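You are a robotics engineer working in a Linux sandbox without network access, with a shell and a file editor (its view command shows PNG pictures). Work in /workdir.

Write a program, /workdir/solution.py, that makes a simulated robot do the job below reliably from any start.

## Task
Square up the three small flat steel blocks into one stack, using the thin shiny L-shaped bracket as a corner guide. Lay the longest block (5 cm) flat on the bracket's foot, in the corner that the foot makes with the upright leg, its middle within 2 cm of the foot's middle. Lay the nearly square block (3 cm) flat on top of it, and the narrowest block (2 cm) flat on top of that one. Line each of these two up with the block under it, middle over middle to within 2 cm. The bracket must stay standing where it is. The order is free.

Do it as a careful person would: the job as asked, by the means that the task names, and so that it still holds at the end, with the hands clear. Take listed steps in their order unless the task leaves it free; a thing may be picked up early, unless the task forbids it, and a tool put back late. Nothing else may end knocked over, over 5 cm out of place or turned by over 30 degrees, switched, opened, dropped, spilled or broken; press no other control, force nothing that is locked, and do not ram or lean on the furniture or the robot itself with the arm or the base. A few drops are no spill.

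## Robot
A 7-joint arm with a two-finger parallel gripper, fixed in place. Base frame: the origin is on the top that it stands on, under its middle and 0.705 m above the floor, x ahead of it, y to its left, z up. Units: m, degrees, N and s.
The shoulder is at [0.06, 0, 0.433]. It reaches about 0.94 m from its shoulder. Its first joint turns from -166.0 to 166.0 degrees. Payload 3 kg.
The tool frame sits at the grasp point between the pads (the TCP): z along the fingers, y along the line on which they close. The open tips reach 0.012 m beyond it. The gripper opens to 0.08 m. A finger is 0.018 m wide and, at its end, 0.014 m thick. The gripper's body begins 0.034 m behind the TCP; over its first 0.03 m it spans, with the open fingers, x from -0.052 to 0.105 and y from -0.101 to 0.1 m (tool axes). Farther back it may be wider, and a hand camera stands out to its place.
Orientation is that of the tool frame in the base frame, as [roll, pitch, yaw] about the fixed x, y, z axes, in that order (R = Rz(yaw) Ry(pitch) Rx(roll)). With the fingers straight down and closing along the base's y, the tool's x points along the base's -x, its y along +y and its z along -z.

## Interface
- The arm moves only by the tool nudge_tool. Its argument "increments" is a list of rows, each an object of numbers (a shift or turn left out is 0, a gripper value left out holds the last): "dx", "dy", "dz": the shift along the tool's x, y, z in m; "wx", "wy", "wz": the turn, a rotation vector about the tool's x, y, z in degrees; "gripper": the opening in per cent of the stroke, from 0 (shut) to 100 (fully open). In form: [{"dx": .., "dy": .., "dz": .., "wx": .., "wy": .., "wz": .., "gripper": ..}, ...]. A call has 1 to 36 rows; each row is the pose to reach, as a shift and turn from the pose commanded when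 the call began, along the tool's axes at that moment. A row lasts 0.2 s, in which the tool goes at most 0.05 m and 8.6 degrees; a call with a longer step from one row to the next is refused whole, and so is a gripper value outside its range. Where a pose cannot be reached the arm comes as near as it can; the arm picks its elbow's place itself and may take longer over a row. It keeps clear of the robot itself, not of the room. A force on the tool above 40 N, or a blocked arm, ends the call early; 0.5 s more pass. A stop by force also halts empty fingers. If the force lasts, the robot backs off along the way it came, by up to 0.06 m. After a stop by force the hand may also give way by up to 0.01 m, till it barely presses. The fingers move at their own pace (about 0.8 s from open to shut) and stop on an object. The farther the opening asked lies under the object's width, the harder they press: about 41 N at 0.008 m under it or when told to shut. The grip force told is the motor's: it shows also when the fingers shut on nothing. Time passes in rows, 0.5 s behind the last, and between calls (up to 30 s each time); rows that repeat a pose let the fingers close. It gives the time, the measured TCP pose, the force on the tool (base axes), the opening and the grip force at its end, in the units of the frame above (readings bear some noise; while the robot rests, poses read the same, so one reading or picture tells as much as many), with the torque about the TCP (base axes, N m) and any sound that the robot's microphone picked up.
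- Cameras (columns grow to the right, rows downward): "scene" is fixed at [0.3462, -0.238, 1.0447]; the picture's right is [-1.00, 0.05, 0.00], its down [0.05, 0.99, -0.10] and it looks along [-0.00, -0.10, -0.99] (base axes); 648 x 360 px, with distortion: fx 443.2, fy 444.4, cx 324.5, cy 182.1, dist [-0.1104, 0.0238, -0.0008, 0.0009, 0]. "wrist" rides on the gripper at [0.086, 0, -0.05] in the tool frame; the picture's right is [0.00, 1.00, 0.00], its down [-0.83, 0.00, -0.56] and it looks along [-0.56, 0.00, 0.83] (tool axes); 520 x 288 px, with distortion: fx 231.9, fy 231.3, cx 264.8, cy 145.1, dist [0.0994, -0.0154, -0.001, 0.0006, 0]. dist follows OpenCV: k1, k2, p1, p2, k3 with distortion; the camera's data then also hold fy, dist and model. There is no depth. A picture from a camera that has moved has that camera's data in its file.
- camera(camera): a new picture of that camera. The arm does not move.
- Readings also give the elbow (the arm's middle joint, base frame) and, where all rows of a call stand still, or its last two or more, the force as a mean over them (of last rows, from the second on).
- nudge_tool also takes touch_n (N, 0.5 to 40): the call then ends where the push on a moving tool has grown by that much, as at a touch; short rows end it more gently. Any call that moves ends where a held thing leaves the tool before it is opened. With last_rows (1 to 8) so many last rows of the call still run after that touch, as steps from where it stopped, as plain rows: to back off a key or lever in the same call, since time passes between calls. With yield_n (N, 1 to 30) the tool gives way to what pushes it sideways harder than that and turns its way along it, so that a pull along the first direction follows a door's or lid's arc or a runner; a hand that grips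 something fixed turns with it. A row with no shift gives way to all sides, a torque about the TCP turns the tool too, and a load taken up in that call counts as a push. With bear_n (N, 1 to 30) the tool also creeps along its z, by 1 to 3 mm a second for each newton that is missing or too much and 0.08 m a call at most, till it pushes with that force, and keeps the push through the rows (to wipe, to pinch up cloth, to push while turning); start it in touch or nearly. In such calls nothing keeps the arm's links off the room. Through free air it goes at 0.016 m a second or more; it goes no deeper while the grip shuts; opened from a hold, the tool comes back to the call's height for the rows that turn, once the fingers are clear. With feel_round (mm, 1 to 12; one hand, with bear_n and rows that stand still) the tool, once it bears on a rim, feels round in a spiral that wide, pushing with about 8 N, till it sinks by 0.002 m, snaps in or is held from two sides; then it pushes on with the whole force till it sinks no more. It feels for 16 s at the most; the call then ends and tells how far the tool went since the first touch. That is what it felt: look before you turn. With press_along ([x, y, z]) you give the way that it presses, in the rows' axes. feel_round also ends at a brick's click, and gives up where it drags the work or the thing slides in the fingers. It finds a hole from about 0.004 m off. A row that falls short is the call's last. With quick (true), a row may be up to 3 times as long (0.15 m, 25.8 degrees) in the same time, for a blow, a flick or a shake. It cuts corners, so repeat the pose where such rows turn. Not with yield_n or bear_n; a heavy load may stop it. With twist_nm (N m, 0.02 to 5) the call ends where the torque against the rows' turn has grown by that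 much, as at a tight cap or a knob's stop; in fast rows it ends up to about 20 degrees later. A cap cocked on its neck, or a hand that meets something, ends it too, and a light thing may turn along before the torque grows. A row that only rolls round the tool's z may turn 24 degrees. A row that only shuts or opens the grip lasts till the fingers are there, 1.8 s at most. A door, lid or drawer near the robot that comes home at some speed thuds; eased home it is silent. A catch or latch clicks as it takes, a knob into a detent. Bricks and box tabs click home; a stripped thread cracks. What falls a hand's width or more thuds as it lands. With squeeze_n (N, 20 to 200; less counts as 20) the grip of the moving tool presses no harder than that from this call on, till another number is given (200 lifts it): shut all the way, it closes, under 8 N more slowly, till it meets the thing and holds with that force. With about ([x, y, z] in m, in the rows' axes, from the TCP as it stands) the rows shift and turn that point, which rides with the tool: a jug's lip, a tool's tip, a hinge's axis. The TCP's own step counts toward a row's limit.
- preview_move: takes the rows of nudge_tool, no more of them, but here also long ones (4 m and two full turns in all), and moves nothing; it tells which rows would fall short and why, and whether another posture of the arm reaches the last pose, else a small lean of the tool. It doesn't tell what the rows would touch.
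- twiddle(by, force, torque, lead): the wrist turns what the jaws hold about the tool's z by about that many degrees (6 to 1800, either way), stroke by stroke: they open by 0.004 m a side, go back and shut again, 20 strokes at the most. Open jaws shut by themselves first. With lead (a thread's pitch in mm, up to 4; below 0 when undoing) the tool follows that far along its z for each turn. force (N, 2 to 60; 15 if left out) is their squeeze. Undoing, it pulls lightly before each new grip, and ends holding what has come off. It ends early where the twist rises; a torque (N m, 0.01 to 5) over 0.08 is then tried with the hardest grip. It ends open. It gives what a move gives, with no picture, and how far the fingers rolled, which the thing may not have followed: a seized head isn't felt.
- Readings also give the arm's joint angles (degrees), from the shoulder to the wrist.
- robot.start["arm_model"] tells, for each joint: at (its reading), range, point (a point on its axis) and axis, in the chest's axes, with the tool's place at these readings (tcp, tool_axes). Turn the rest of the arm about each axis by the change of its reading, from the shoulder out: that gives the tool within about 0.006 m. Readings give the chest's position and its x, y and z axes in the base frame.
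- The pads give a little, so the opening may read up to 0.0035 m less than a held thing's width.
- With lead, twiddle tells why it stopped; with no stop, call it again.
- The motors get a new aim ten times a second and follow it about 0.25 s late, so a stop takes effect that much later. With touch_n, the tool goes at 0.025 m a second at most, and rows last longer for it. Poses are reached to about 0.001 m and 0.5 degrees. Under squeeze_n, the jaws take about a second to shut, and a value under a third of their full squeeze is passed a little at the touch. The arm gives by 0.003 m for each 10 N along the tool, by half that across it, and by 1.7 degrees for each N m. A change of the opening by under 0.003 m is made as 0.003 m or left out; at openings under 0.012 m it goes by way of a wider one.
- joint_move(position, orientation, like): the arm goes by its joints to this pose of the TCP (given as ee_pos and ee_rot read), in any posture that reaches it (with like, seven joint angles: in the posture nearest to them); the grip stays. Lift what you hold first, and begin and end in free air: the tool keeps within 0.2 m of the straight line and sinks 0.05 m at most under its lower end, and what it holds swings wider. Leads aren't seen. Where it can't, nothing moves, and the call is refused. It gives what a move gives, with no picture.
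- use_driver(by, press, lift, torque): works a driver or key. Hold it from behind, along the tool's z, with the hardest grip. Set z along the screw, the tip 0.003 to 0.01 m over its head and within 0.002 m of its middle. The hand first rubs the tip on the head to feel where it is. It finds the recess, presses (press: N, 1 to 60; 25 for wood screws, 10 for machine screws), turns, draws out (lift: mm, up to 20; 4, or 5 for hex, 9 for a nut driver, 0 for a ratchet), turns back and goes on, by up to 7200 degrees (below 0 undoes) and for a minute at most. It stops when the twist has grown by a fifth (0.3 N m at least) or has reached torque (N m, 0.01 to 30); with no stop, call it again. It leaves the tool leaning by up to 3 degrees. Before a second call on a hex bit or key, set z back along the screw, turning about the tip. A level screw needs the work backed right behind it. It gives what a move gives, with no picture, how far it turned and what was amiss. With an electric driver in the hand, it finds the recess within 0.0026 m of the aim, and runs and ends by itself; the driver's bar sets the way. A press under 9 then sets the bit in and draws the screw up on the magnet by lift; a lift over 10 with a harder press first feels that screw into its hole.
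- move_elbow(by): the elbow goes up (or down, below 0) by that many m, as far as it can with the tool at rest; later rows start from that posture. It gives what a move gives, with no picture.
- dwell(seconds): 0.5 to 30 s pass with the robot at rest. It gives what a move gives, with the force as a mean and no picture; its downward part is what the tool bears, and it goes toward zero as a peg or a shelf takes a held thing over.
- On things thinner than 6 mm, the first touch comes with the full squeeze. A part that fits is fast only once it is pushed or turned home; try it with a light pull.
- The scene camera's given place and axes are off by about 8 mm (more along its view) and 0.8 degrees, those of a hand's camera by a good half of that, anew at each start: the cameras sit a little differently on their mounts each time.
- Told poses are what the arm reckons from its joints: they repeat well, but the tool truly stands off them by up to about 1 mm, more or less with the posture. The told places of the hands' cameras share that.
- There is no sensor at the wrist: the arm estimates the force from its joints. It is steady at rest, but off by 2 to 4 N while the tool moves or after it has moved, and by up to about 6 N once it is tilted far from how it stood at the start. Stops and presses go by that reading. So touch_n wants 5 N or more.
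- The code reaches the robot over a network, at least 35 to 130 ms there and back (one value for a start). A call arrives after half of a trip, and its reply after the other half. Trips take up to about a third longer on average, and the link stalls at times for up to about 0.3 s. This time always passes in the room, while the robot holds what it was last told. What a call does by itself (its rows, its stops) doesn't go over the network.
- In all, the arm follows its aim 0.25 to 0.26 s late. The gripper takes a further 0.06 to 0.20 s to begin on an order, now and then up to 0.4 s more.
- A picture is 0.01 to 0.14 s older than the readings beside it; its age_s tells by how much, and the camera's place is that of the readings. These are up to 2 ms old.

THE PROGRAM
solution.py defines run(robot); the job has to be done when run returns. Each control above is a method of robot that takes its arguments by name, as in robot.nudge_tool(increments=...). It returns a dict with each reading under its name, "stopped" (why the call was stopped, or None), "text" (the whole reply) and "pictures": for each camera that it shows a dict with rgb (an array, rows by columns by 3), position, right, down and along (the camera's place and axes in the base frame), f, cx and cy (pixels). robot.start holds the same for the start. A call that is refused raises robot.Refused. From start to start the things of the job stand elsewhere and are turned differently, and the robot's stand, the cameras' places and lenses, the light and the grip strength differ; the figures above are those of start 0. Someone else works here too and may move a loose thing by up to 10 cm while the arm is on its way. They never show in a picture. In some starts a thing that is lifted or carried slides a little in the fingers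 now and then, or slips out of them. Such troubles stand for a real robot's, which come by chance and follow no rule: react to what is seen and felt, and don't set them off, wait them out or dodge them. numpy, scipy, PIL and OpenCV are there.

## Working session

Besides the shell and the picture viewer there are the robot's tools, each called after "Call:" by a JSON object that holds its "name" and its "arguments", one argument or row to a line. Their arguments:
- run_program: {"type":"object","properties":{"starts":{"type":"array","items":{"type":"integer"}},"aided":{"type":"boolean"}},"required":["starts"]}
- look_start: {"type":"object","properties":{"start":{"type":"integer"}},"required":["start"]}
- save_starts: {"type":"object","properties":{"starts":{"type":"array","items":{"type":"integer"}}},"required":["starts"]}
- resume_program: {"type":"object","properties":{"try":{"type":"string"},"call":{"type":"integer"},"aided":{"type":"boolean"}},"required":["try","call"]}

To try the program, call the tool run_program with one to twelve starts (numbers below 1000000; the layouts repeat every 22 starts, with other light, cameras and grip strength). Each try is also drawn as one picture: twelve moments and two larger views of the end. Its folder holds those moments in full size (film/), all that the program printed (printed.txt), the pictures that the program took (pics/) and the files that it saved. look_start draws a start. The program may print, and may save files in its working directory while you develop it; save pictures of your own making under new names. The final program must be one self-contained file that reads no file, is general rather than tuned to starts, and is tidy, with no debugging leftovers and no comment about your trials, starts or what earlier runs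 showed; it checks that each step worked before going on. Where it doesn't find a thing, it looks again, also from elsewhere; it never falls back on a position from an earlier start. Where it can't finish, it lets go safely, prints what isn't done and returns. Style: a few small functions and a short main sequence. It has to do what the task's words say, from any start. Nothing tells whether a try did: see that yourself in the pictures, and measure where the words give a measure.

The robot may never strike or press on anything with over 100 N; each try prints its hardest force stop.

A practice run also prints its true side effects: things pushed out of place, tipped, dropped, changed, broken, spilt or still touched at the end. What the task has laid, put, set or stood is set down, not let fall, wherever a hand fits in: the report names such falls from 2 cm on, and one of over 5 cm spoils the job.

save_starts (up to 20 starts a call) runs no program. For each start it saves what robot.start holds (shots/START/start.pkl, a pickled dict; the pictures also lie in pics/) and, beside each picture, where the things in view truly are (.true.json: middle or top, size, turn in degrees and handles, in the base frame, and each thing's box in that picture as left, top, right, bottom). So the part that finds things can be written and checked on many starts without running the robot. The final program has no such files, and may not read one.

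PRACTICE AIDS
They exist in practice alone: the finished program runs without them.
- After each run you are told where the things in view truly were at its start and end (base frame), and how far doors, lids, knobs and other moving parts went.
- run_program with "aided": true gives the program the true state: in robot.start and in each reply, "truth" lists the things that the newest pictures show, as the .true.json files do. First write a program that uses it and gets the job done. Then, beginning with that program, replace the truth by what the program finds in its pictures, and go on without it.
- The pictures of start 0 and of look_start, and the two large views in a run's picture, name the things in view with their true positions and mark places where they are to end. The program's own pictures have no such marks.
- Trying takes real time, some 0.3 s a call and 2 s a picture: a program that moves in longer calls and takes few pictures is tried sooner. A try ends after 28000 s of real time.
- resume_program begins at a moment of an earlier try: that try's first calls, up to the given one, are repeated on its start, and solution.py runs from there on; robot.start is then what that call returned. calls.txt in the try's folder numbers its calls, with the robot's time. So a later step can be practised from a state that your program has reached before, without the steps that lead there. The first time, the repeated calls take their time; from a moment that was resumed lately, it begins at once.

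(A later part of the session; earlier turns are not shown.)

```bash
cd /workdir; cat dev/p3_job.py; cat dev/debug_tail.py; cat dev/build.sh; cat dev/lib.py
```

```text
# ---------------------------------------------------------------- the hand

Grasp = namedtuple("Grasp", "hold entry span cost")
FINGER = Shape("finger", [[-0.009, 0, -0.012], [0.009, 0.014, 0.012]], [[-0.011, 0.004, -0.034], [0.011, 0.027, -0.012]])
PALM = Shape("palm", [[-0.022, -0.101, -0.07], [0.022, 0.101, -0.034]], [[-0.032, -0.101, -0.15], [0.032, 0.101, -0.07]],
             [[-0.052, -0.017, -0.08], [-0.022, 0.017, -0.042]], [[0.022, -0.015, -0.095], [0.106, 0.015, -0.05]])
UNDERSIDE = np.array([(x, y, -0.032) for x in (-0.025, 0.025) for y in np.linspace(-0.11, 0.11, 9)]
                     + [(x, y, -0.042) for x in (-0.06, 0.11) for y in (-0.02, 0.02)]
                     + [(0, y, 0.008) for y in (-0.05, -0.03, 0.03, 0.05)])
PLINTH = np.array([[[-0.2, -0.16, 0], [0.143, 0.216, 0.1]]])  # the arm keeps its hand out of this box about its foot
FLIPS = np.array([np.eye(4), turn("z", 180)])


def grasps(block):
    """Ways to grasp a block: the tool in its frame once shut and before, the width held, and how odd the way is."""
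    rows = []
    for across, lean, offset, skew in itertools.product((0, 1), range(-30, 51, 10), (-1, 0, 1), (0, -15, 15)):
        length, span = 2 * block.boxes[0, 1, [across, 1 - across]]
        tips = 0.012 * np.cos(np.radians(lean)) + 0.009 * abs(np.sin(np.radians(lean)))
        hold = turn("z", 90 * across) @ tool_pose([0.2 * offset * length, 0, tips + 0.001], 0, lean)
        cost = (abs(lean) - 20) ** 2 / 400 + 0.7 * (lean < 0) + 0.3 * abs(offset) + 0.1 * abs(skew) + across
        rows.append((hold, turn("z", skew) @ hold, span, cost))
    return Grasp(*map(np.array, zip(*rows)))


def clutter(views, points):
    """From 0 to 1: how steadily the pictures show something other than a bare surface at the points."""
    shown = covered = np.zeros(points.shape[:-1])
    for view in views:
        pixels = view.project(apply(np.linalg.inv(view.pose), points))
        known = view.read(view.known, pixels)
        shown, covered = shown + known, covered + known * (1 - view.read(view.bare, pixels))
    return ((covered + 0.2) / (shown + 0.5)) ** 4


# ---------------------------------------------------------------- looking

class Bench:
    """Finds the things with the cameras and keeps track of where they are."""

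    def __init__(self, arm):
        self.arm, self.views, self.mount = arm, [], None
        self.places, self.traces, self.table = {}, {}, [np.zeros(2)]
        self.limits, self.disturbed = dict.fromkeys(BLOCKS, 0.002), False
        self.eye = np.linalg.inv(arm.pose) @ View(arm.robot.start["pictures"]["wrist"]).pose

    def seat(self, block):
        return self.places[BRACKET] @ SEATS[BLOCKS.index(block)]

    def lies_well(self, block):
        if block not in self.places or BRACKET not in self.places:
            return False
        offsets = apply(self.places[block] @ FLIPS - self.seat(block), block.corners[0])
        return np.linalg.norm(offsets, axis=2).max(1).min() < self.limits[block]

    def stacked(self):
        return list(itertools.takewhile(self.lies_well, BLOCKS))

    def height(self, block):
        """How far a block is raised from lying flat on the table, in steps of 2 mm."""
        return max(0, round(((self.places[block] @ shift(z=THICK / 2))[2, 3] - THICK / 2) / 0.002))

    def lose(self, shape):
        self.traces[shape] = self.places.pop(shape)[:2, 3]

    def photograph(self):
        picture = self.arm.robot.camera(camera="wrist")["pictures"]["wrist"]
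        view = View(picture, np.eye(4) if self.mount is None else self.mount)
        finger = np.concatenate(FINGER.corners) + [0, self.arm.reply["width"] / 2, 0]
        return view.without(self.arm.pose, [finger, finger * [1, -1, 1]], 5)

    def look_at(self, spot, height, heading):
        """A picture of a spot on the table, with the hand as near to the heading as the arm allows."""
        turns, leans = np.array(list(itertools.product(range(-180, 180, 20), (0, 20, 35, -15)))).T
        poses = np.array([tool_pose([0, 0, height], heading + extra, lean) for extra, lean in zip(turns, leans)])
        eyes = poses @ self.eye
        poses[:, :2, 3] = spot - eyes[:, :2, 3] + eyes[:, :2, 2] * (eyes[:, 2, 3] / eyes[:, 2, 2])[:, None]
        reached = self.arm.chain.postures(poses)[1]
        if not reached.any():
            raise Setback("a spot is out of the camera's reach")
        cost = np.abs(turns) + 1.5 * np.abs(leans - 5) + 30 * self.arm.reluctance(poses)
        self.arm.travel(poses[reached][cost[reached].argmin()])
        return self.photograph()

    def circle(self, sides):
        """Pictures of the bracket from several sides, each aimed at a spot in its frame."""
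        bracket = self.places[BRACKET]
        return [self.look_at((bracket @ shift(*aim))[:2, 3], HOVER, yaw_of(bracket) + side) for side, aim in sides]

    def past_leg(self, view):
        return view.without(self.places[BRACKET], BRACKET.corners[1:])

    def note(self, view):
        """Takes in the things that a picture shows on the table."""
        slack, loose = 0.004 * (self.mount is None), BLOCKS[len(self.stacked()):]
        if BRACKET not in self.places:
            self.believe(view, [seen for seen in sightings(view, [BRACKET, *loose], slack) if seen.shape is BRACKET])
        for shape, pose in self.places.items():
            if shape is BRACKET or self.height(shape) > 0:
                view = view.without(pose, shape.corners)
        self.believe(view, sightings(view, loose, slack))
        self.keep(view)

    def believe(self, view, found):
        """Clear sightings become places, doubtful ones traces to follow up."""
        for shape in {seen.shape: None for seen in found}:
            seen = max((seen for seen in found if seen.shape is shape), key=lambda seen: seen.trust + seen.shown)
            x, y, depth = (np.linalg.inv(view.pose) @ seen.pose)[:3, 3]
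            rivals = [other for other, pose in self.places.items() if other is not shape and apart(pose, seen.pose) < 0.02]
            if seen.trust > 0.66 and seen.shown > 0.9 and np.hypot(x, y) < 0.75 * depth < 0.3 and BRACKET not in rivals:
                for other in rivals:
                    self.lose(other)
                self.places[shape] = seen.pose
            elif seen.trust > 0.6 and not rivals and shape not in self.places and depth < 0.5:
                self.traces.setdefault(shape, seen.pose[:2, 3])

    def keep(self, view):
        """Keeps a picture as evidence of what else stands on the table."""
        for shape, pose in self.places.items():
            view = view.without(pose, shape.corners, 8)
        self.views.append(view)

    def follow(self, shape):
        """Looks at a thing's trace, from one side after another, until it is found."""
        spot, heading, views = self.traces.pop(shape), heading_of(self.arm.pose), []
        for side in (0,) if self.mount is None else (0, 90, 180, 270):
            views.append(self.look_at(spot, HOVER if side else HIGH, heading + side))
            self.note(views[-1])
            if shape in self.places:
                return
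        if len(views) > 1 and BRACKET in self.places:
            pose, support = locate(shape, [self.past_leg(view) for view in views], spot, self.places)
            if support > 0.6:
                self.places[shape] = pose

    def likely_spots(self):
        """Spots and heights to look from: what the scene camera suggests, then ever wider around the known things."""
        scene = View(self.arm.robot.camera(camera="scene")["pictures"]["scene"])
        hints = sorted(sightings(scene, [BRACKET, *BLOCKS], count=100), key=lambda seen: -seen.trust)
        for rank, seen in enumerate(hints):
            if seen.trust > 0.55 and all(apart(seen.pose, pose) > 0.03 for pose in self.places.values()):
                yield seen.pose[:2, 3], HIGH if rank < 2 else CLEAR
        anchors = self.table[1:] + [pose[:2, 3] for pose in self.places.values() or [seen.pose for seen in hints[:3]]]
        grid = np.mgrid[-0.9:0.9:0.13, -0.9:0.9:0.13].reshape(2, -1).T
        distance = np.linalg.norm(grid[:, None] - np.reshape(anchors, (-1, 2)), axis=2).min(1, initial=1)
        for spot in grid[np.argsort(distance)[:(distance < 0.2).sum()]]:
            yield spot, HIGH

    def find(self, shapes):
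        """Follows the traces and looks at one likely spot after another; tells whether the things were found."""
        spots, followed, heading = self.likely_spots(), [], heading_of(self.arm.pose)
        while missing := [shape for shape in shapes if shape not in self.places]:
            shape = next((shape for shape in missing if shape in self.traces), None)
            with contextlib.suppress(Setback):
                if shape and sum(np.linalg.norm(spot - self.traces[shape]) < 0.03 for spot in followed) > 1:
                    del self.traces[shape]
                elif shape:
                    followed.append(self.traces[shape])
                    self.follow(shape)
                elif look := next(spots, None):
                    self.note(self.look_at(*look, heading))
                    heading += 110 * all(shape not in self.places for shape in missing)
                else:
                    return False
        return True

    def place_bracket(self, pose, support):
        if support < 0.55:
            for shape in [BRACKET, *self.stacked()]:
                self.lose(shape)
            raise Setback("the bracket is not where it was")
        self.places[BRACKET] = pose

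    def calibrate(self):
        """Finds how the wrist camera sits on its mount, and the bracket's exact place, from all four sides."""
        views = self.circle([(0, (0, 0.05)), (90, (0.05, 0)), (180, (0, 0.05)), (270, (0.05, 0))])
        pose, support, mount = refit(BRACKET, views, self.places[BRACKET], (0.008, 0.008), FLAT,
                                     [0.004] * 3 + [0.008] * 3, reaches=(16, 13, 10, 8, 6, 4, 3, 2, 2))
        self.place_bracket(pose, support)
        self.mount = mount
        for view in self.views + views:
            view.pose = view.pose @ mount
        for view in views:
            self.note(view)
        self.table += [pose[:2, 3] for pose in self.places.values()]

    def review(self):
        """Looks from all sides whether the bracket and the blocks on it are where they are thought to be."""
        stacked, covered = self.stacked(), False
        views = self.circle([(180, (0.03, 0)), (90, (0.02, 0)), (0, (0, 0)), (270, (0.02, 0))])
        self.place_bracket(*refit(STACKS[len(stacked)], views, self.places[BRACKET], (0.008, 0.008))[:2])
        views = [self.past_leg(view) for view in views]
        for block in reversed(stacked):
            pose, support, _ = refit(TOPS[block], views, self.places[block], (0.012, 0.008))
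            if support > 0.64:
                self.places[block], covered = pose, True
                views = [view.without(pose, block.corners) for view in views]
            elif not covered:
                self.lose(block)
        self.limits.update(dict.fromkeys(self.stacked(), 0.015))
        self.disturbed = False

    def survey(self):
        """Brings the places up to date; tells whether a block is due and at hand."""
        self.find([BRACKET, *BLOCKS] if self.mount is None else [BRACKET])
        if BRACKET not in self.places:
            return False
        if self.mount is None:
            self.calibrate()
        if self.disturbed:
            self.review()
        while loose := BLOCKS[len(self.stacked()):]:
            if loose[0] in self.places and self.height(loose[0]) == 0:
                self.lose(loose[0])
            if not self.find([block for block in loose if block is loose[0] or block in self.traces]):
                return loose[0] in self.places
            if not self.lies_well(loose[0]):
                return True
        return False

    def confirm(self, block):
        """Makes sure that a block is still where it was, and places it more exactly."""
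        view = self.photograph()
        pose, support, _ = refit(block, [self.past_leg(view)], self.places[block], (0.004, 0.004))
        if support < 0.5:
            self.lose(block)
            raise self.arm.fail(f"the {block.name} is not where it was")
        if self.height(block) == 0:
            self.places[block] = pose
        self.keep(view)


# ---------------------------------------------------------------- handling

class Stacker:
    """Picks the blocks up and lays them down."""

    def __init__(self, arm, bench):
        self.arm, self.bench, self.block, self.grasp = arm, bench, None, None

    def hazard(self, poses, opening, block):
        """How risky tool poses are; infinite where the arm cannot take them or would meet a known thing."""
        chain, shape = self.arm.chain, poses.shape[:-2]
        poses, opening = poses.reshape(-1, 4, 4), np.broadcast_to(opening, shape).reshape(-1, 1)
        (low, reached), (high, above) = chain.postures(poses), chain.postures(at_height(poses, HOVER))
        _, axes, joints = chain.forward(low)
        forearm = np.stack([joints[:, 5] + along * (joints[:, 3] - joints[:, 5]) + aside * axes[:, 5]
                            for along in (0, 0.2) for aside in (-0.07, 0, 0.07)], 1)
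        things = np.concatenate([[[0, 0, 1]]] + [apply(pose, other.points) for other, pose in self.bench.places.items()
                                                 if other is not block])
        things = things[things[:, 2] > poses[:, 2, 3].min() - 0.0125]
        local, palm = apply(np.linalg.inv(poses), things), apply(poses, np.concatenate(PALM.corners))
        folded = np.dstack([local[..., 0], np.abs(local[..., 1]) - opening / 2, local[..., 2]])
        gap = np.min([gap_to(PALM.boxes, local), gap_to(FINGER.boxes, folded), forearm[..., 2].min(1) - 0.06,
                      np.linalg.norm(forearm[:, :, None] - things, axis=3).min((1, 2)) - 0.065], 0)
        under = np.concatenate([apply(poses, UNDERSIDE), forearm - [0, 0, 0.06]], 1)
        risk = (clutter(self.bench.views, under) * np.interp(under[..., 2], [0.02, 0.06, 0.13], [6, 2, 0])).sum(1)
        risk += 10 * np.clip(1 - gap / 0.018, 0, 1) ** 2 + 20 * np.abs(poses[:, 2, 1]) + self.arm.reluctance(poses)
        risk += np.clip(1 - np.minimum(low - chain.low, chain.high - low).min(1) / 0.1, 0, 1)
        fine = reached & above & (np.abs(low - high).max(1) < 1) & (gap > 0.003)
        fine &= (gap_to(PLINTH, palm) > 0) & (palm[..., 2].min(1) > 0.003)
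        return np.where(fine, risk, np.inf).reshape(shape)

    def free_spots(self, block):
        """Poses on bare table, between the places where things have lain."""
        table = np.array(self.bench.table)
        spots = [0.8 * (a + part * (b - a)) + 0.2 * table.mean(0)
                 for a, b in itertools.combinations(table, 2) for part in (0.25, 0.5, 0.75, 1)]
        spots = [shift(*spot) for spot in np.unique(np.round(np.divide(spots, 0.04)), axis=0) * 0.04]
        return np.array([spot @ turn("z", yaw) for spot in spots for yaw in range(0, 360, 30)
                         if all(apart(spot, pose) > 0.075 for other, pose in self.bench.places.items()
                                if other is not block)])

    def plan(self, block, aside):
        """The grasp and the pose to lay a block down in: its seat, or a spot from where it can be grasped anew."""
        ways, starts, ends = grasps(block), self.bench.places[block] @ FLIPS, self.bench.seat(block) @ FLIPS
        take = ways.cost + self.hazard(starts[:, None] @ ways.entry, ways.span + 0.024, block)
        put = self.hazard(ends[:, None] @ ways.hold, ways.span + 0.012, block)
        direct, last = take.min(0) + put.min(0), ways.cost + put.min(0)
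        way, cost = direct.argmin(), np.inf if aside else direct.min()
        end, least = ends[put[:, way].argmin()], take.min() + (0 if aside else last.min() + 2)
        if cost > least:
            spots, first = self.free_spots(block), take.min(0).argmin()
            stop = self.hazard(spots @ ways.hold[first], ways.span[first] + 0.012, block)
            again = self.hazard(spots @ FLIPS[:, None] @ ways.hold[last.argmin()], WIDTH + 0.024, block).min(0)
            detour = least + stop + again + apart(spots, starts[0])
            if detour.min() < cost:
                way, cost, end = first, detour.min(), spots[detour.argmin()]
        if np.isinf(cost):
            self.bench.lose(block)
            raise Setback(f"there is no way to move the {block.name}")
        self.bench.places[block] = starts[take[:, way].argmin()]
        return Grasp(*(values[way] for values in ways)), end

    def pick(self, block, grasp):
        arm, bench = self.arm, self.bench
        arm.grip(grasp.span + 0.024)
        arm.travel(at_height(bench.places[block] @ grasp.entry, HOVER))
        for clearance in (0.03, 0.005):
            bench.confirm(block)
            tool = bench.places[block] @ grasp.entry
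            arm.glide(at_height(tool, arm.pose[2, 3]))
            if arm.lower(shift(z=clearance) @ tool, 0.025, 8):
                bench.disturbed = True
                raise arm.fail(f"the hand met something on its way to the {block.name}")
        arm.lower(tool, 0.005, 6)
        bench.lose(block)
        bench.disturbed = True
        arm.grip(0)
        if abs(arm.reply["width"] - grasp.span) > 0.004:
            raise arm.fail(f"the fingers missed the {block.name}")
        self.block, self.grasp = block, grasp
        arm.rise()

    def back(self, pose, distance):
        """The pose moved away from the bracket's leg."""
        return frame(distance * self.bench.places[BRACKET][:3, 0]) @ pose

    def check_load(self, end):
        """From just short of the bracket: sees how the block sits in the fingers and that the bracket is there."""
        arm, bench = self.arm, self.bench
        arm.travel(at_height(self.back(end, 0.03) @ self.grasp.hold, HOVER))
        view = bench.photograph()
        pose, support, _ = refit(TOPS[self.block], [view], arm.pose @ np.linalg.inv(self.grasp.hold), (0.016, 0),
                                 [0.004, 0, 0.001, 0, 0, 0])
        if support < 0.55:
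            raise arm.fail(f"the {self.block.name} does not sit well in the fingers")
        self.grasp = self.grasp._replace(hold=np.linalg.inv(pose) @ arm.pose)
        views, stack = [view.without(pose, self.block.corners, 4)], STACKS[len(bench.stacked())]
        if rate(stack, views, bench.places[BRACKET][None])[1][0] > 0.3:
            bench.place_bracket(bench.places[BRACKET], refit(stack, views, bench.places[BRACKET], (0, 0))[1] + 0.1)

    def set_down(self, end, run_in=0.0):
        """Lowers the held block short of its pose, eases it there, and lets go once it is felt to rest."""
        arm, tool = self.arm, end @ self.grasp.hold
        short = self.back(tool, run_in) if run_in else tool
        (arm.glide if run_in else arm.travel)(at_height(short, HOVER))
        touched = arm.lower(shift(z=0.005) @ short, 0.025, 8)
        if arm.pose[2, 3] > tool[2, 3] + 0.01:
            raise arm.fail(f"the {self.block.name} met something on its way down")
        arm.glide(at_height(tool, arm.pose[2, 3] + 0.002 * touched), 0.015)
        if not arm.lower(shift(z=-0.005) @ tool, 0.005, 6):
            raise arm.fail(f"nothing bears the {self.block.name}")
        self.bench.places[self.block], self.block = end, None
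        arm.grip(self.grasp.span + 0.012)
        arm.rise()

    def move_next(self):
        """Moves the block that is due toward its seat, or clears away what lies in its way."""
        bench = self.bench
        due, *later = BLOCKS[len(bench.stacked()):]
        in_way = [block for block in later if block in bench.places
                  and (bench.height(block) > 0 or apart(bench.places[block], bench.seat(due)) < 0.055)]
        block = max([*in_way, due], key=bench.height)
        grasp, end = self.plan(block, bool(in_way))
        self.pick(block, grasp)
        if end[2, 3] == 0:
            return self.set_down(end)
        self.check_load(end)
        self.set_down(self.back(end, 0.0005), 0.008)
        bench.limits[block] = min(0.015, bench.limits[block] + 0.004)

    def free_hand(self):
        """Puts down what the hand still holds, and leaves it open above the things."""
        arm, bench = self.arm, self.bench
        if self.block and arm.reply["width"] < 0.01:
            bench.traces[self.block], self.block = arm.pose[:2, 3], None
        if self.block:
            spots = self.free_spots(self.block)
            cost = self.hazard(spots @ self.grasp.hold, self.grasp.span + 0.012, self.block)
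            self.set_down(spots[np.argmin(cost + 5 * apart(spots, shift(*bench.traces[self.block])))])
        if arm.pose[2, 3] < 0.07:
            arm.grip(max(arm.reply["width"] + 0.012, WIDTH + 0.024))
        arm.rise()
        arm.grip(0.08)

    def withdraw(self):
        """Lets go safely, whatever has happened, and lifts the hand clear."""
        for _ in range(3):
            with contextlib.suppress(Setback):
                self.free_hand()
                return self.arm.rise(HIGH)
        with contextlib.suppress(Setback):
            if self.block:
                self.arm.lower(at_height(self.arm.pose, 0), 0.02, 6)
            self.arm.grip(0.08)
            self.arm.rise(HIGH)


def run(robot):
    arm = Arm(robot)
    bench = Bench(arm)
    stacker = Stacker(arm, bench)
    for _ in range(24):
        try:
            stacker.free_hand()
            if not bench.survey():
                break
            stacker.move_next()
        except Setback as setback:
            print(f"Trying again: {setback}")
    stacker.withdraw()
    for block in BLOCKS[len(bench.stacked()):]:
        print(f"Not done: the {block.name} is not on the stack.")


# ---- development tail
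import pickle as _pk, time as _time
np.set_printoptions(precision=4, suppress=True, linewidth=200)
_LOG = []
_DBG = open('debug.txt', 'w'); _print = print
def print(*a):
    _print(*a, file=_DBG, flush=True)
    if a[0].startswith(('Not', 'cpu', 'Try', 'LOC')): _print(len(_LOG), *(str(x).replace('Trying again: ', '')[:75] for x in a))
_run = run
def _fmt(p): return f"[{p[0,3]:.4f} {p[1,3]:.4f} {p[2,3]:.4f}] yaw {yaw_of(p):.1f}"
def _wrap(cls, name, show):
    f = getattr(cls, name)
    def g(self, *a, **k):
        r = f(self, *a, **k); show(self, r, *a, **k); return r
    setattr(cls, name, g)
_T = {}
def _truth(r):
    for t in r.get('truth', []) or []: _T[t['name'][:2]] = t
def _photo(self, view):
    _LOG.append(dict(kind='view', pic=_T.get('pic'), truth=_T.get('truth'), cmd=self.arm.pose.copy(), reply={k: v for k, v in self.arm.reply.items() if k not in ('truth', 'pictures')}, mount=self.mount, places={s.name: p for s, p in self.places.items()}, stacked=len(self.stacked()), who=[f.function for f in __import__('inspect').stack()[2:6]]))
    p = self.arm.pose
    print(f"  pic {len(_LOG)-1} t={self.arm.reply['t']:.1f} at {p[:3,3].round(3)} h {heading_of(p):.0f} lean {np.degrees(np.arcsin(p[2,0])):.0f}", _LOG[-1]['who'][:3])
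_wrap(Bench, 'photograph', _photo)
_wrap(Bench, 'believe', lambda self, r, view, found: print('     seen', [(s.shape.name, _fmt(s.pose), f'{s.trust:.2f} {s.shown:.2f}', self.places.get(s.shape) is s.pose) for s in found]) if found else None)
_wrap(Stacker, 'plan', lambda self, r, block, aside: print(f"PLAN {block.name} from {_fmt(self.bench.places[block])} to {_fmt(r[1])} aside {aside} span {r[0].span:.3f} lean {np.degrees(np.arcsin(r[0].hold[2,0])):.0f} offset {r[0].hold[:2,3]} cost {r[0].cost:.2f}"))
_wrap(Arm, 'lower', lambda self, r, goal, speed, force: print(f"     lower touch={r} z {self.pose[2,3]:.4f} goal {goal[2,3]:.4f} F {self.reply['ft_force']}") if r or speed < .01 else None)
_wrap(Bench, 'calibrate', lambda self, r: print('MOUNT', self.mount[:3, 3], _fmt(self.places[BRACKET])))
_wrap(Bench, 'review', lambda self, r: print('REVIEW', len(self.stacked()), [((np.linalg.inv(self.seat(b)) @ self.places[b])[:3, 3] * 1e3).round(1) for b in BLOCKS if b in self.places and self.height(b) > 0]))
_locate = locate
def locate(block, *a):
    r = _locate(block, *a); print(f"LOCATE {block.name} {_fmt(r[0])} tilt {np.degrees(np.arccos(min(1, r[0][2,2]))):.0f} support {r[1]:.2f}"); return r
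_refit = refit
def refit(shape, views, pose, *a, **k):
    r = _refit(shape, views, pose, *a, **k); d = np.linalg.inv(pose) @ r[0]
    print(f"     refit {shape.name} n={len(views)} support {r[1]:.2f} moved {(d[:3,3]*1e3).round(1)} {yaw_of(d):.1f}"); return r
class _Spy:
    def __init__(self, robot): self._r = robot; self.start = robot.start; self.Refused = robot.Refused; self.low = 1
    def camera(self, **k):
        r = self._r.camera(**k); _T['pic'] = r['pictures'][k['camera']]; _T['truth'] = r.get('truth'); return r
    def __getattr__(self, name):
        f = getattr(self._r, name)
        def g(**k):
            r = f(**k)
            if r.get('stopped') and 'as much as was asked' not in r['stopped']: print('     STOP', name, r['t'], r['ee_pos'], r['stopped'], r.get('sound'))
            return r
        return g
def run(robot):
    t0 = _time.process_time()
    try: _run(_Spy(robot))
    finally:
        print('cpu', _time.process_time() - t0); _pk.dump(_LOG, open('log.pkl', 'wb'))
#!/bin/bash
cd /workdir/dev; cat p1_motion.py p2_vision.py p3_job.py > ../solution.py
[ "$1" = final ] || cat debug_tail.py >> ../solution.py
python3 -m py_compile ../solution.py; rm -rf ../__pycache__; wc -l ../solution.py
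from collections import namedtuple
import pickle,sys,itertools,time,glob,json
exec(open('/workdir/dev/p1_motion.py').read())
exec(open('/workdir/dev/p2_vision.py').read())
exec(open('/workdir/dev/p3_job.py').read())
sys.path.insert(0,'/workdir/dev')
from mont import mont
NAME={'angle bracket':BRACKET,'50 mm gauge block':BLOCKS[0],'30 mm gauge block':BLOCKS[1],'20 mm gauge block':BLOCKS[2]}
def true_poses(truth):
    out={}
    for t in truth:
        if t['name'] in NAME:
            c=t['centre']; z=c[2]-t['size'][2]/2
            out[NAME[t['name']]]=shift(c[0],c[1],0 if z<0.0012 else z)@turn('z',t['yaw'])
    return out
def draw(im,view,shape,pose,col,S=1):
    px,n,w=view.outline(shape,np.linalg.inv(view.pose)@pose[None])
    for p,ww in zip(px[0],w[0]):
        if ww>0: cv2.circle(im,(int(round((p.real+.5)*S-.5)),int(round((p.imag+.5)*S-.5))),1 if ww>.31 and S>1 else 0,col,-1)
def yaw(p): return np.degrees(np.arctan2(p[...,1,0],p[...,0,0]))
FINGER0=np.array([(x,y,z) for x in (-.01,.01) for y,z in ((-.002,.012),(.015,.012),(-.002,-.012),(.005,-.04),(.05,-.034))])
def wview(pic,reply,mount=np.eye(4)):
    v=View(pic,mount)
    for side in (1,-1): v.hide(read_pose(reply),[(FINGER0+[0,reply['width']/2,0])*[1,side,1]],0)
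    return v
np.set_printoptions(precision=2,suppress=True,linewidth=200)
def lview(e,mount=None):
    m=e['mount'] if mount is None else mount
    view=View(e['pic'],np.eye(4) if m is None else m)
    finger = np.concatenate(FINGER.corners)+[0,e['reply']['width']/2,0]
    return view.without(e['cmd'],[finger,finger*[1,-1,1]],5)
def logs(*pats):
    for pat in pats:
        for d in sorted(glob.glob(f'/workdir/runs/{pat}/log.pkl')):
            yield d.split('/')[-2], pickle.load(open(d,'rb'))
def tpose(e,shape):
    t=[t for t in e['truth'] if NAME.get(t['name']) is shape]
    return true_poses(t).get(shape)
```

```bash
cd /workdir/runs; ls 014_start30; cat 014_start30/debug.txt | cut -c1-260 | head -150
```

```text
calls.txt
debug.txt
film
film.png
log.pkl
pics
printed.txt
solution.py
  pic 0 t=5.0 at [0.1   0.309 0.19 ] h 180 lean 0 ['look_at', 'find', 'survey']
     seen [('3 cm block', '[0.1635 0.2863 0.0000] yaw -45.3', '0.85 1.00', True), ('2 cm block', '[0.2004 0.2462 0.0000] yaw 0.8', '0.91 1.00', True), ('5 cm block', '[0.2860 0.5867 0.0000] yaw -49.9', '0.49 1.00', False)]
  pic 1 t=11.0 at [0.547 0.569 0.19 ] h 180 lean 0 ['look_at', 'find', 'survey']
     seen [('bracket', '[0.5067 0.5077 0.0000] yaw 144.7', '0.93 0.95', True)]
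     seen [('5 cm block', '[0.6077 0.5496 0.0000] yaw -45.7', '0.93 1.00', True), ('5 cm block', '[0.6285 0.8584 0.0000] yaw 46.1', '0.73 0.51', False), ('3 cm block', '[0.4953 0.7684 0.0000] yaw -25.7', '0.62 0.58', False)]
  pic 2 t=13.3 at [0.451 0.487 0.125] h 145 lean 0 ['look_at', 'circle', 'calibrate']
  pic 3 t=16.4 at [0.446 0.51  0.125] h -125 lean 0 ['look_at', 'circle', 'calibrate']
  pic 4 t=19.7 at [0.504 0.447 0.125] h -35 lean 0 ['look_at', 'circle', 'calibrate']
  pic 5 t=22.5 at [0.486 0.563 0.125] h 55 lean 0 ['look_at', 'circle', 'calibrate']
     refit bracket n=4 support 0.93 moved [-1.5 -5.6  0. ] 1.2
     seen [('5 cm block', '[0.6122 0.5550 0.0000] yaw -45.4', '0.90 0.83', False)]
     seen [('3 cm block', '[0.6060 0.5602 0.0000] yaw -45.7', '0.91 0.55', False), ('5 cm block', '[0.4968 0.7781 0.0000] yaw 66.9', '0.67 0.60', False), ('2 cm block', '[0.2996 0.5884 0.0000] yaw -43.8', '0.50 0.77', False)]
     seen [('5 cm block', '[0.6140 0.5544 0.0000] yaw -45.5', '0.92 0.82', False), ('5 cm block', '[0.3021 0.6018 0.0000] yaw 44.6', '0.42 0.69', False)]
     seen [('5 cm block', '[0.6138 0.5541 0.0000] yaw -45.4', '0.94 0.51', False), ('5 cm block', '[0.5782 0.5790 0.0000] yaw 43.3', '0.56 0.52', False)]
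MOUNT [0.0034 0.0026 0.0012] [0.5111 0.5114 0.0000] yaw 145.9
  pic 6 t=24.8 at [0.611 0.552 0.19 ] h 55 lean 20 ['look_at', 'follow', 'find']
     seen [('5 cm block', '[0.6122 0.5550 0.0000] yaw -43.9', '0.88 1.00', True), ('5 cm block', '[0.4866 0.7764 0.0000] yaw -24.9', '0.87 0.53', False), ('2 cm block', '[0.6344 0.6966 0.0000] yaw 13.9', '0.63 0.70', False), ('5 cm block', '[0.4229 0.7195 0.00
PLAN 5 cm block from [0.6122 0.5550 0.0000] yaw -43.9 to [0.4400 0.4400 0.0000] yaw -120.0 aside False span 0.050 lean 10 offset [0. 0.] cost 1.25
  pic 7 t=27.8 at [0.612 0.555 0.125] h 46 lean 10 ['confirm', 'pick', 'move_next']
     refit 5 cm block n=1 support 0.95 moved [ 0.5 -0.3  0. ] -1.5
  pic 8 t=33.1 at [0.612 0.554 0.044] h 45 lean 10 ['confirm', 'pick', 'move_next']
     refit 5 cm block n=1 support 0.94 moved [ 0.2 -1.   0. ] -0.2
     lower touch=False z 0.0144 goal 0.0144 F [-2.5, 0.7, 0.9]
     lower touch=True z 0.0149 goal 0.0094 F [-1.9, 0.3, 1.5]
  pic 9 t=59.0 at [0.513 0.509 0.125] h -34 lean 0 ['look_at', 'circle', 'review']
  pic 10 t=62.0 at [0.475 0.496 0.125] h -124 lean 0 ['look_at', 'circle', 'review']
  pic 11 t=65.2 at [0.484 0.531 0.125] h 146 lean 0 ['look_at', 'circle', 'review']
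  pic 12 t=72.5 at [0.514 0.55  0.125] h 56 lean 0 ['look_at', 'circle', 'review']
     refit stack n=4 support 0.89 moved [-0.2  0.4  0. ] 0.0
REVIEW 0 []
  pic 13 t=74.2 at [0.484 0.504 0.19 ] h 56 lean 0 ['look_at', 'follow', 'find']
     seen [('5 cm block', '[0.4407 0.4401 0.0000] yaw 59.9', '0.95 1.00', True), ('3 cm block', '[0.1644 0.2912 0.0000] yaw -45.5', '0.80 1.00', False), ('2 cm block', '[0.2016 0.2511 0.0000] yaw 2.0', '0.82 1.00', False), ('5 cm block', '[0.0202 0.4825 0.0000
PLAN 5 cm block from [0.4407 0.4401 0.0000] yaw 59.9 to [0.5132 0.5095 0.0025] yaw -34.1 aside False span 0.035 lean 20 offset [-0.01  0.  ] cost 0.30
  pic 14 t=78.4 at [0.436 0.431 0.125] h 60 lean 20 ['confirm', 'pick', 'move_next']
     refit 5 cm block n=1 support 0.97 moved [ 0.1 -0.5  0. ] -0.8
  pic 15 t=83.6 at [0.436 0.431 0.045] h 59 lean 20 ['confirm', 'pick', 'move_next']
     refit 5 cm block n=1 support 0.94 moved [-0.3  0.3  0. ] 0.7
     lower touch=False z 0.0154 goal 0.0154 F [0.1, 0.6, 2.5]
  pic 16 t=97.6 at [0.48  0.532 0.125] h -34 lean 20 ['check_load', 'move_next', 'run']
     refit top face n=1 support 0.90 moved [0.3 0.  0.7] 0.0
     refit stack n=1 support 0.91 moved [ 0.5 -0.4  0. ] -0.3
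     lower touch=True z 0.0183 goal 0.0122 F [-2.7, -0.7, 1.1]
  pic 17 t=113.2 at [0.513 0.509 0.125] h -34 lean 0 ['look_at', 'circle', 'review']
  pic 18 t=116.3 at [0.475 0.495 0.125] h -124 lean 0 ['look_at', 'circle', 'review']
  pic 19 t=119.4 at [0.484 0.53  0.125] h 146 lean 0 ['look_at', 'circle', 'review']
  pic 20 t=126.7 at [0.514 0.549 0.125] h 56 lean 0 ['look_at', 'circle', 'review']
     refit stack n=4 support 0.88 moved [0.1 0.1 0. ] -0.2
     refit top face n=4 support 0.87 moved [-0.5 -0.2  0. ] -0.2
REVIEW 1 [array([0.9, 0.1, 0. ])]
  pic 21 t=131.1 at [0.208 0.35  0.19 ] h 56 lean 0 ['look_at', 'follow', 'find']
     seen [('3 cm block', '[0.1677 0.2915 0.0000] yaw -44.6', '0.93 1.00', True), ('2 cm block', '[0.2041 0.2517 0.0000] yaw -0.4', '0.94 1.00', True)]
PLAN 3 cm block from [0.1677 0.2915 0.0000] yaw -44.6 to [0.5130 0.5095 0.0115] yaw -34.3 aside False span 0.035 lean 20 offset [0. 0.] cost 1.50
  pic 22 t=136.9 at [0.168 0.291 0.125] h -60 lean 20 ['confirm', 'pick', 'move_next']
     refit 3 cm block n=1 support 0.93 moved [1.  0.1 0. ] 0.0
  pic 23 t=142.1 at [0.168 0.291 0.045] h -60 lean 20 ['confirm', 'pick', 'move_next']
     refit 3 cm block n=1 support 0.85 moved [-0.9  0.   0. ] -0.3
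     lower touch=True z 0.0258 goal 0.0204 F [-0.5, -2.2, -1.0]
Trying again: the hand met something on its way to the 3 cm block
  pic 24 t=152.7 at [0.513 0.509 0.125] h -34 lean 0 ['look_at', 'circle', 'review']
  pic 25 t=155.9 at [0.475 0.495 0.125] h -124 lean 0 ['look_at', 'circle', 'review']
  pic 26 t=159.0 at [0.484 0.53  0.125] h 146 lean 0 ['look_at', 'circle', 'review']
  pic 27 t=166.3 at [0.514 0.549 0.125] h 56 lean 0 ['look_at', 'circle', 'review']
     refit stack n=4 support 0.89 moved [0.  0.1 0. ] -0.1
     refit top face n=4 support 0.86 moved [-0.3 -0.   0. ] 0.2
REVIEW 1 [array([1.1, 0. , 0. ])]
  pic 28 t=170.5 at [0.212 0.355 0.19 ] h 56 lean 0 ['look_at', 'follow', 'find']
     seen [('3 cm block', '[0.1679 0.2915 0.0000] yaw -45.0', '0.92 1.00', True), ('2 cm block', '[0.2046 0.2516 0.0000] yaw 1.2', '0.94 1.00', True)]
PLAN 3 cm block from [0.1679 0.2915 0.0000] yaw -45.0 to [0.2800 0.3200 0.0000] yaw 180.0 aside False span 0.035 lean 40 offset [0.006 0.   ] cost 1.30
  pic 29 t=177.9 at [0.172 0.287 0.125] h -45 lean 40 ['confirm', 'pick', 'move_next']
     refit 3 cm block n=1 support 0.94 moved [-0.2 -0.4  0. ] -1.2
     lower touch=True z 0.0571 goal 0.0460 F [0.5, 0.0, 0.6]
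Trying again: the hand met something on its way to the 3 cm block
  pic 30 t=190.0 at [0.513 0.508 0.125] h -34 lean 0 ['look_at', 'circle', 'review']
  pic 31 t=193.1 at [0.475 0.495 0.125] h -124 lean 0 ['look_at', 'circle', 'review']
  pic 32 t=196.2 at [0.484 0.53  0.125] h 146 lean 0 ['look_at', 'circle', 'review']
  pic 33 t=203.5 at [0.514 0.549 0.125] h 56 lean 0 ['look_at', 'circle', 'review']
     refit stack n=4 support 0.89 moved [ 0.  -0.2  0. ] -0.3
     refit top face n=4 support 0.86 moved [0.2 0.4 0. ] -0.2
REVIEW 1 [array([ 0.9, -0.2,  0. ])]
  pic 34 t=207.8 at [0.212 0.355 0.19 ] h 56 lean 0 ['look_at', 'follow', 'find']
     seen [('3 cm block', '[0.1680 0.2912 0.0000] yaw -44.5', '0.92 1.00', True), ('2 cm block', '[0.2047 0.2513 0.0000] yaw 1.2', '0.95 1.00', True)]
PLAN 3 cm block from [0.1680 0.2912 0.0000] yaw -44.5 to [0.2800 0.2800 0.0000] yaw 150.0 aside False span 0.035 lean 40 offset [0.006 0.   ] cost 1.30
  pic 35 t=215.6 at [0.172 0.287 0.125] h -45 lean 40 ['confirm', 'pick', 'move_next']
     refit 3 cm block n=1 support 0.93 moved [-0.4  0.1  0. ] 0.5
     lower touch=True z 0.0561 goal 0.0460 F [-1.0, 1.1, 1.4]
Trying again: the hand met something on its way to the 3 cm block
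  pic 36 t=227.6 at [0.513 0.509 0.125] h -35 lean 0 ['look_at', 'circle', 'review']
  pic 37 t=230.7 at [0.475 0.496 0.125] h -125 lean 0 ['look_at', 'circle', 'review']
  pic 38 t=233.9 at [0.484 0.531 0.125] h 145 lean 0 ['look_at', 'circle', 'review']
  pic 39 t=241.2 at [0.514 0.549 0.125] h 55 lean 0 ['look_at', 'circle', 'review']
     refit stack n=4 support 0.87 moved [ 0. -0.  0.] 0.1
     refit top face n=4 support 0.84 moved [-0.   0.4  0. ] -0.6
REVIEW 1 [array([ 0.9, -0.5,  0. ])]
  pic 40 t=245.5 at [0.213 0.355 0.19 ] h 55 lean 0 ['look_at', 'follow', 'find']
     seen [('3 cm block', '[0.1676 0.2915 0.0000] yaw -44.9', '0.93 1.00', True), ('2 cm block', '[0.2044 0.2516 0.0000] yaw 1.2', '0.92 1.00', True)]
PLAN 3 cm block from [0.1676 0.2915 0.0000] yaw -44.9 to [0.5130 0.5097 0.0115] yaw -34.6 aside False span 0.035 lean 20 offset [0. 0.] cost 1.50
  pic 41 t=251.7 at [0.168 0.291 0.125] h -60 lean 20 ['confirm', 'pick', 'move_next']
     refit 3 cm block n=1 support 0.89 moved [1.2 0.1 0. ] -0.0
  pic 42 t=256.9 at [0.169 0.291 0.045] h -60 lean 20 ['confirm', 'pick', 'move_next']
     refit 3 cm block n=1 support 0.87 moved [-1.1  0.1  0. ] 0.2
     lower touch=True z 0.0254 goal 0.0204 F [-0.8, 0.8, -0.1]
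Trying again: the hand met something on its way to the 3 cm block
  pic 43 t=267.8 at [0.513 0.509 0.125] h -35 lean 0 ['look_at', 'circle', 'review']
  pic 44 t=270.9 at [0.475 0.496 0.125] h -125 lean 0 ['look_at', 'circle', 'review']
  pic 45 t=274.0 at [0.484 0.531 0.125] h 145 lean 0 ['look_at', 'circle', 'review']
  pic 46 t=281.3 at [0.514 0.549 0.125] h 55 lean 0 ['look_at', 'circle', 'review']
     refit stack n=4 support 0.89 moved [-0.  0.  0.] 0.2
     refit top face n=4 support 0.86 moved [-0.  -0.7  0. ] 0.1
REVIEW 1 [array([1. , 0.1, 0. ])]
  pic 47 t=285.6 at [0.213 0.355 0.19 ] h 55 lean 0 ['look_at', 'follow', 'find']
     seen [('3 cm block', '[0.1680 0.2916 0.0000] yaw -44.3', '0.95 1.00', True), ('2 cm block', '[0.2047 0.2517 0.0000] yaw 1.4', '0.92 1.00', True)]
PLAN 3 cm block from [0.1680 0.2916 0.0000] yaw -44.3 to [0.2400 0.3200 0.0000] yaw -150.0 aside False span 0.035 lean 0 offset [-0.006  0.   ] cost 2.80
  pic 48 t=291.2 at [0.165 0.297 0.125] h -59 lean 0 ['confirm', 'pick', 'move_next']
     refit 3 cm block n=1 support 0.95 moved [ 1.3 -0.6  0. ] -0.5
  pic 49 t=296.6 at [0.165 0.295 0.043] h -60 lean 0 ['confirm', 'pick', 'move_next']
     refit 3 cm block n=1 support 0.88 moved [-0.9  0.5  0. ] -0.1
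     lower touch=False z 0.0130 goal 0.0130 F [2.0, 1.4, 2.4]
     lower touch=True z 0.0132 goal 0.0080 F [0.0, 1.4, 2.6]
  pic 50 t=325.0 at [0.513 0.509 0.125] h -34 lean 0 ['look_at', 'circle', 'review']
  pic 51 t=328.1 at [0.475 0.495 0.125] h -124 lean 0 ['look_at', 'circle', 'review']
  pic 52 t=331.2 at [0.484 0.53  0.125] h 146 lean 0 ['look_at', 'circle', 'review']
  pic 53 t=338.5 at [0.514 0.549 0.125] h 56 lean 0 ['look_at', 'circle', 'review']
     refit stack n=4 support 0.87 moved [-0.1 -0.2  0. ] -0.3
     refit top face n=4 support 0.84 moved [ 0.1 -0.2  0. ] 0.2
REVIEW 1 [array([1. , 0.5, 0. ])]
  pic 54 t=342.5 at [0.285 0.383 0.19 ] h 56 lean 0 ['look_at', 'follow', 'find']
     seen [('3 cm block', '[0.2356 0.3180 0.0000] yaw 30.5', '0.96 1.00', True), ('2 cm block', '[0.2040 0.2517 0.0000] yaw 2.2', '0.92 1.00', True)]
PLAN 3 cm block from [0.2356 0.3180 0.0000] yaw -149.5 to [0.5132 0.5098 0.0115] yaw -34.8 aside False span 0.035 lean 20 offset [-0.006  0.   ] cost 0.30
  pic 55 t=349.6 at [0.241 0.321 0.125] h -150 lean 20 ['confirm', 'pick', 'move_next']
     refit 3 cm block n=1 support 0.94 moved [-0.1  0.8  0. ] 0.2
  pic 56 t=354.7 at [0.241 0.32  0.045] h -149 lean 20 ['confirm', 'pick', 'move_next']
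     refit 3 cm block n=1 support 0.88 moved [-0.5 -0.4  0. ] 0.6
     lower touch=False z 0.0154 goal 0.0154 F [2.4, -0.2, 2.5]
  pic 57 t=367.3 at [0.484 0.53  0.125] h -35 lean 20 ['check_load', 'move_next', 'run']
     refit top face n=1 support 0.94 moved [-0.6 -0.  -0.5] -0.0
     refit stack n=1 support 0.79 moved [-0.  -0.2  0. ] 0.5
     lower touch=True z 0.0273 goal 0.0223 F [-3.0, -0.2, 0.1]
  pic 58 t=382.7 at [0.513 0.509 0.125] h -35 lean 0 ['look_at', 'circle', 'review']
  pic 59 t=385.8 at [0.475 0.496 0.125] h -125 lean 0 ['look_at', 'circle', 'review']
  pic 60 t=388.9 at [0.484 0.531 0.125] h 145 lean 0 ['look_at', 'circle', 'review']
  pic 61 t=396.2 at [0.514 0.549 0.125] h 55 lean 0 ['look_at', 'circle', 'review']
     refit stack n=4 support 0.85 moved [-0.  -0.3  0. ] -0.5
     refit top face n=4 support 0.85 moved [ 1.  -0.5  0. ] 0.4
     refit top face n=4 support 0.77 moved [-0.   0.4  0. ] 0.6
REVIEW 2 [array([1. , 0.3, 0. ]), array([-0.5,  0.8,  0. ])]
  pic 62 t=400.8 at [0.249 0.315 0.19 ] h 55 lean 0 ['look_at', 'follow', 'find']
     seen [('2 cm block', '[0.2045 0.2519 0.0000] yaw 1.9', '0.86 1.00', True)]
PLAN 2 cm block from [0.2045 0.2519 0.0000] yaw 1.9 to [0.5134 0.5100 0.0205] yaw 144.7 aside False span 0.035 lean -20 offset [0.004 0.   ] cost 1.00
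  pic 63 t=404.2 at [0.208 0.252 0.125] h 2 lean -20 ['confirm', 'pick', 'move_next']
     refit 2 cm block n=1 support 0.95 moved [ 1.6 -0.6  0. ] 0.5
```

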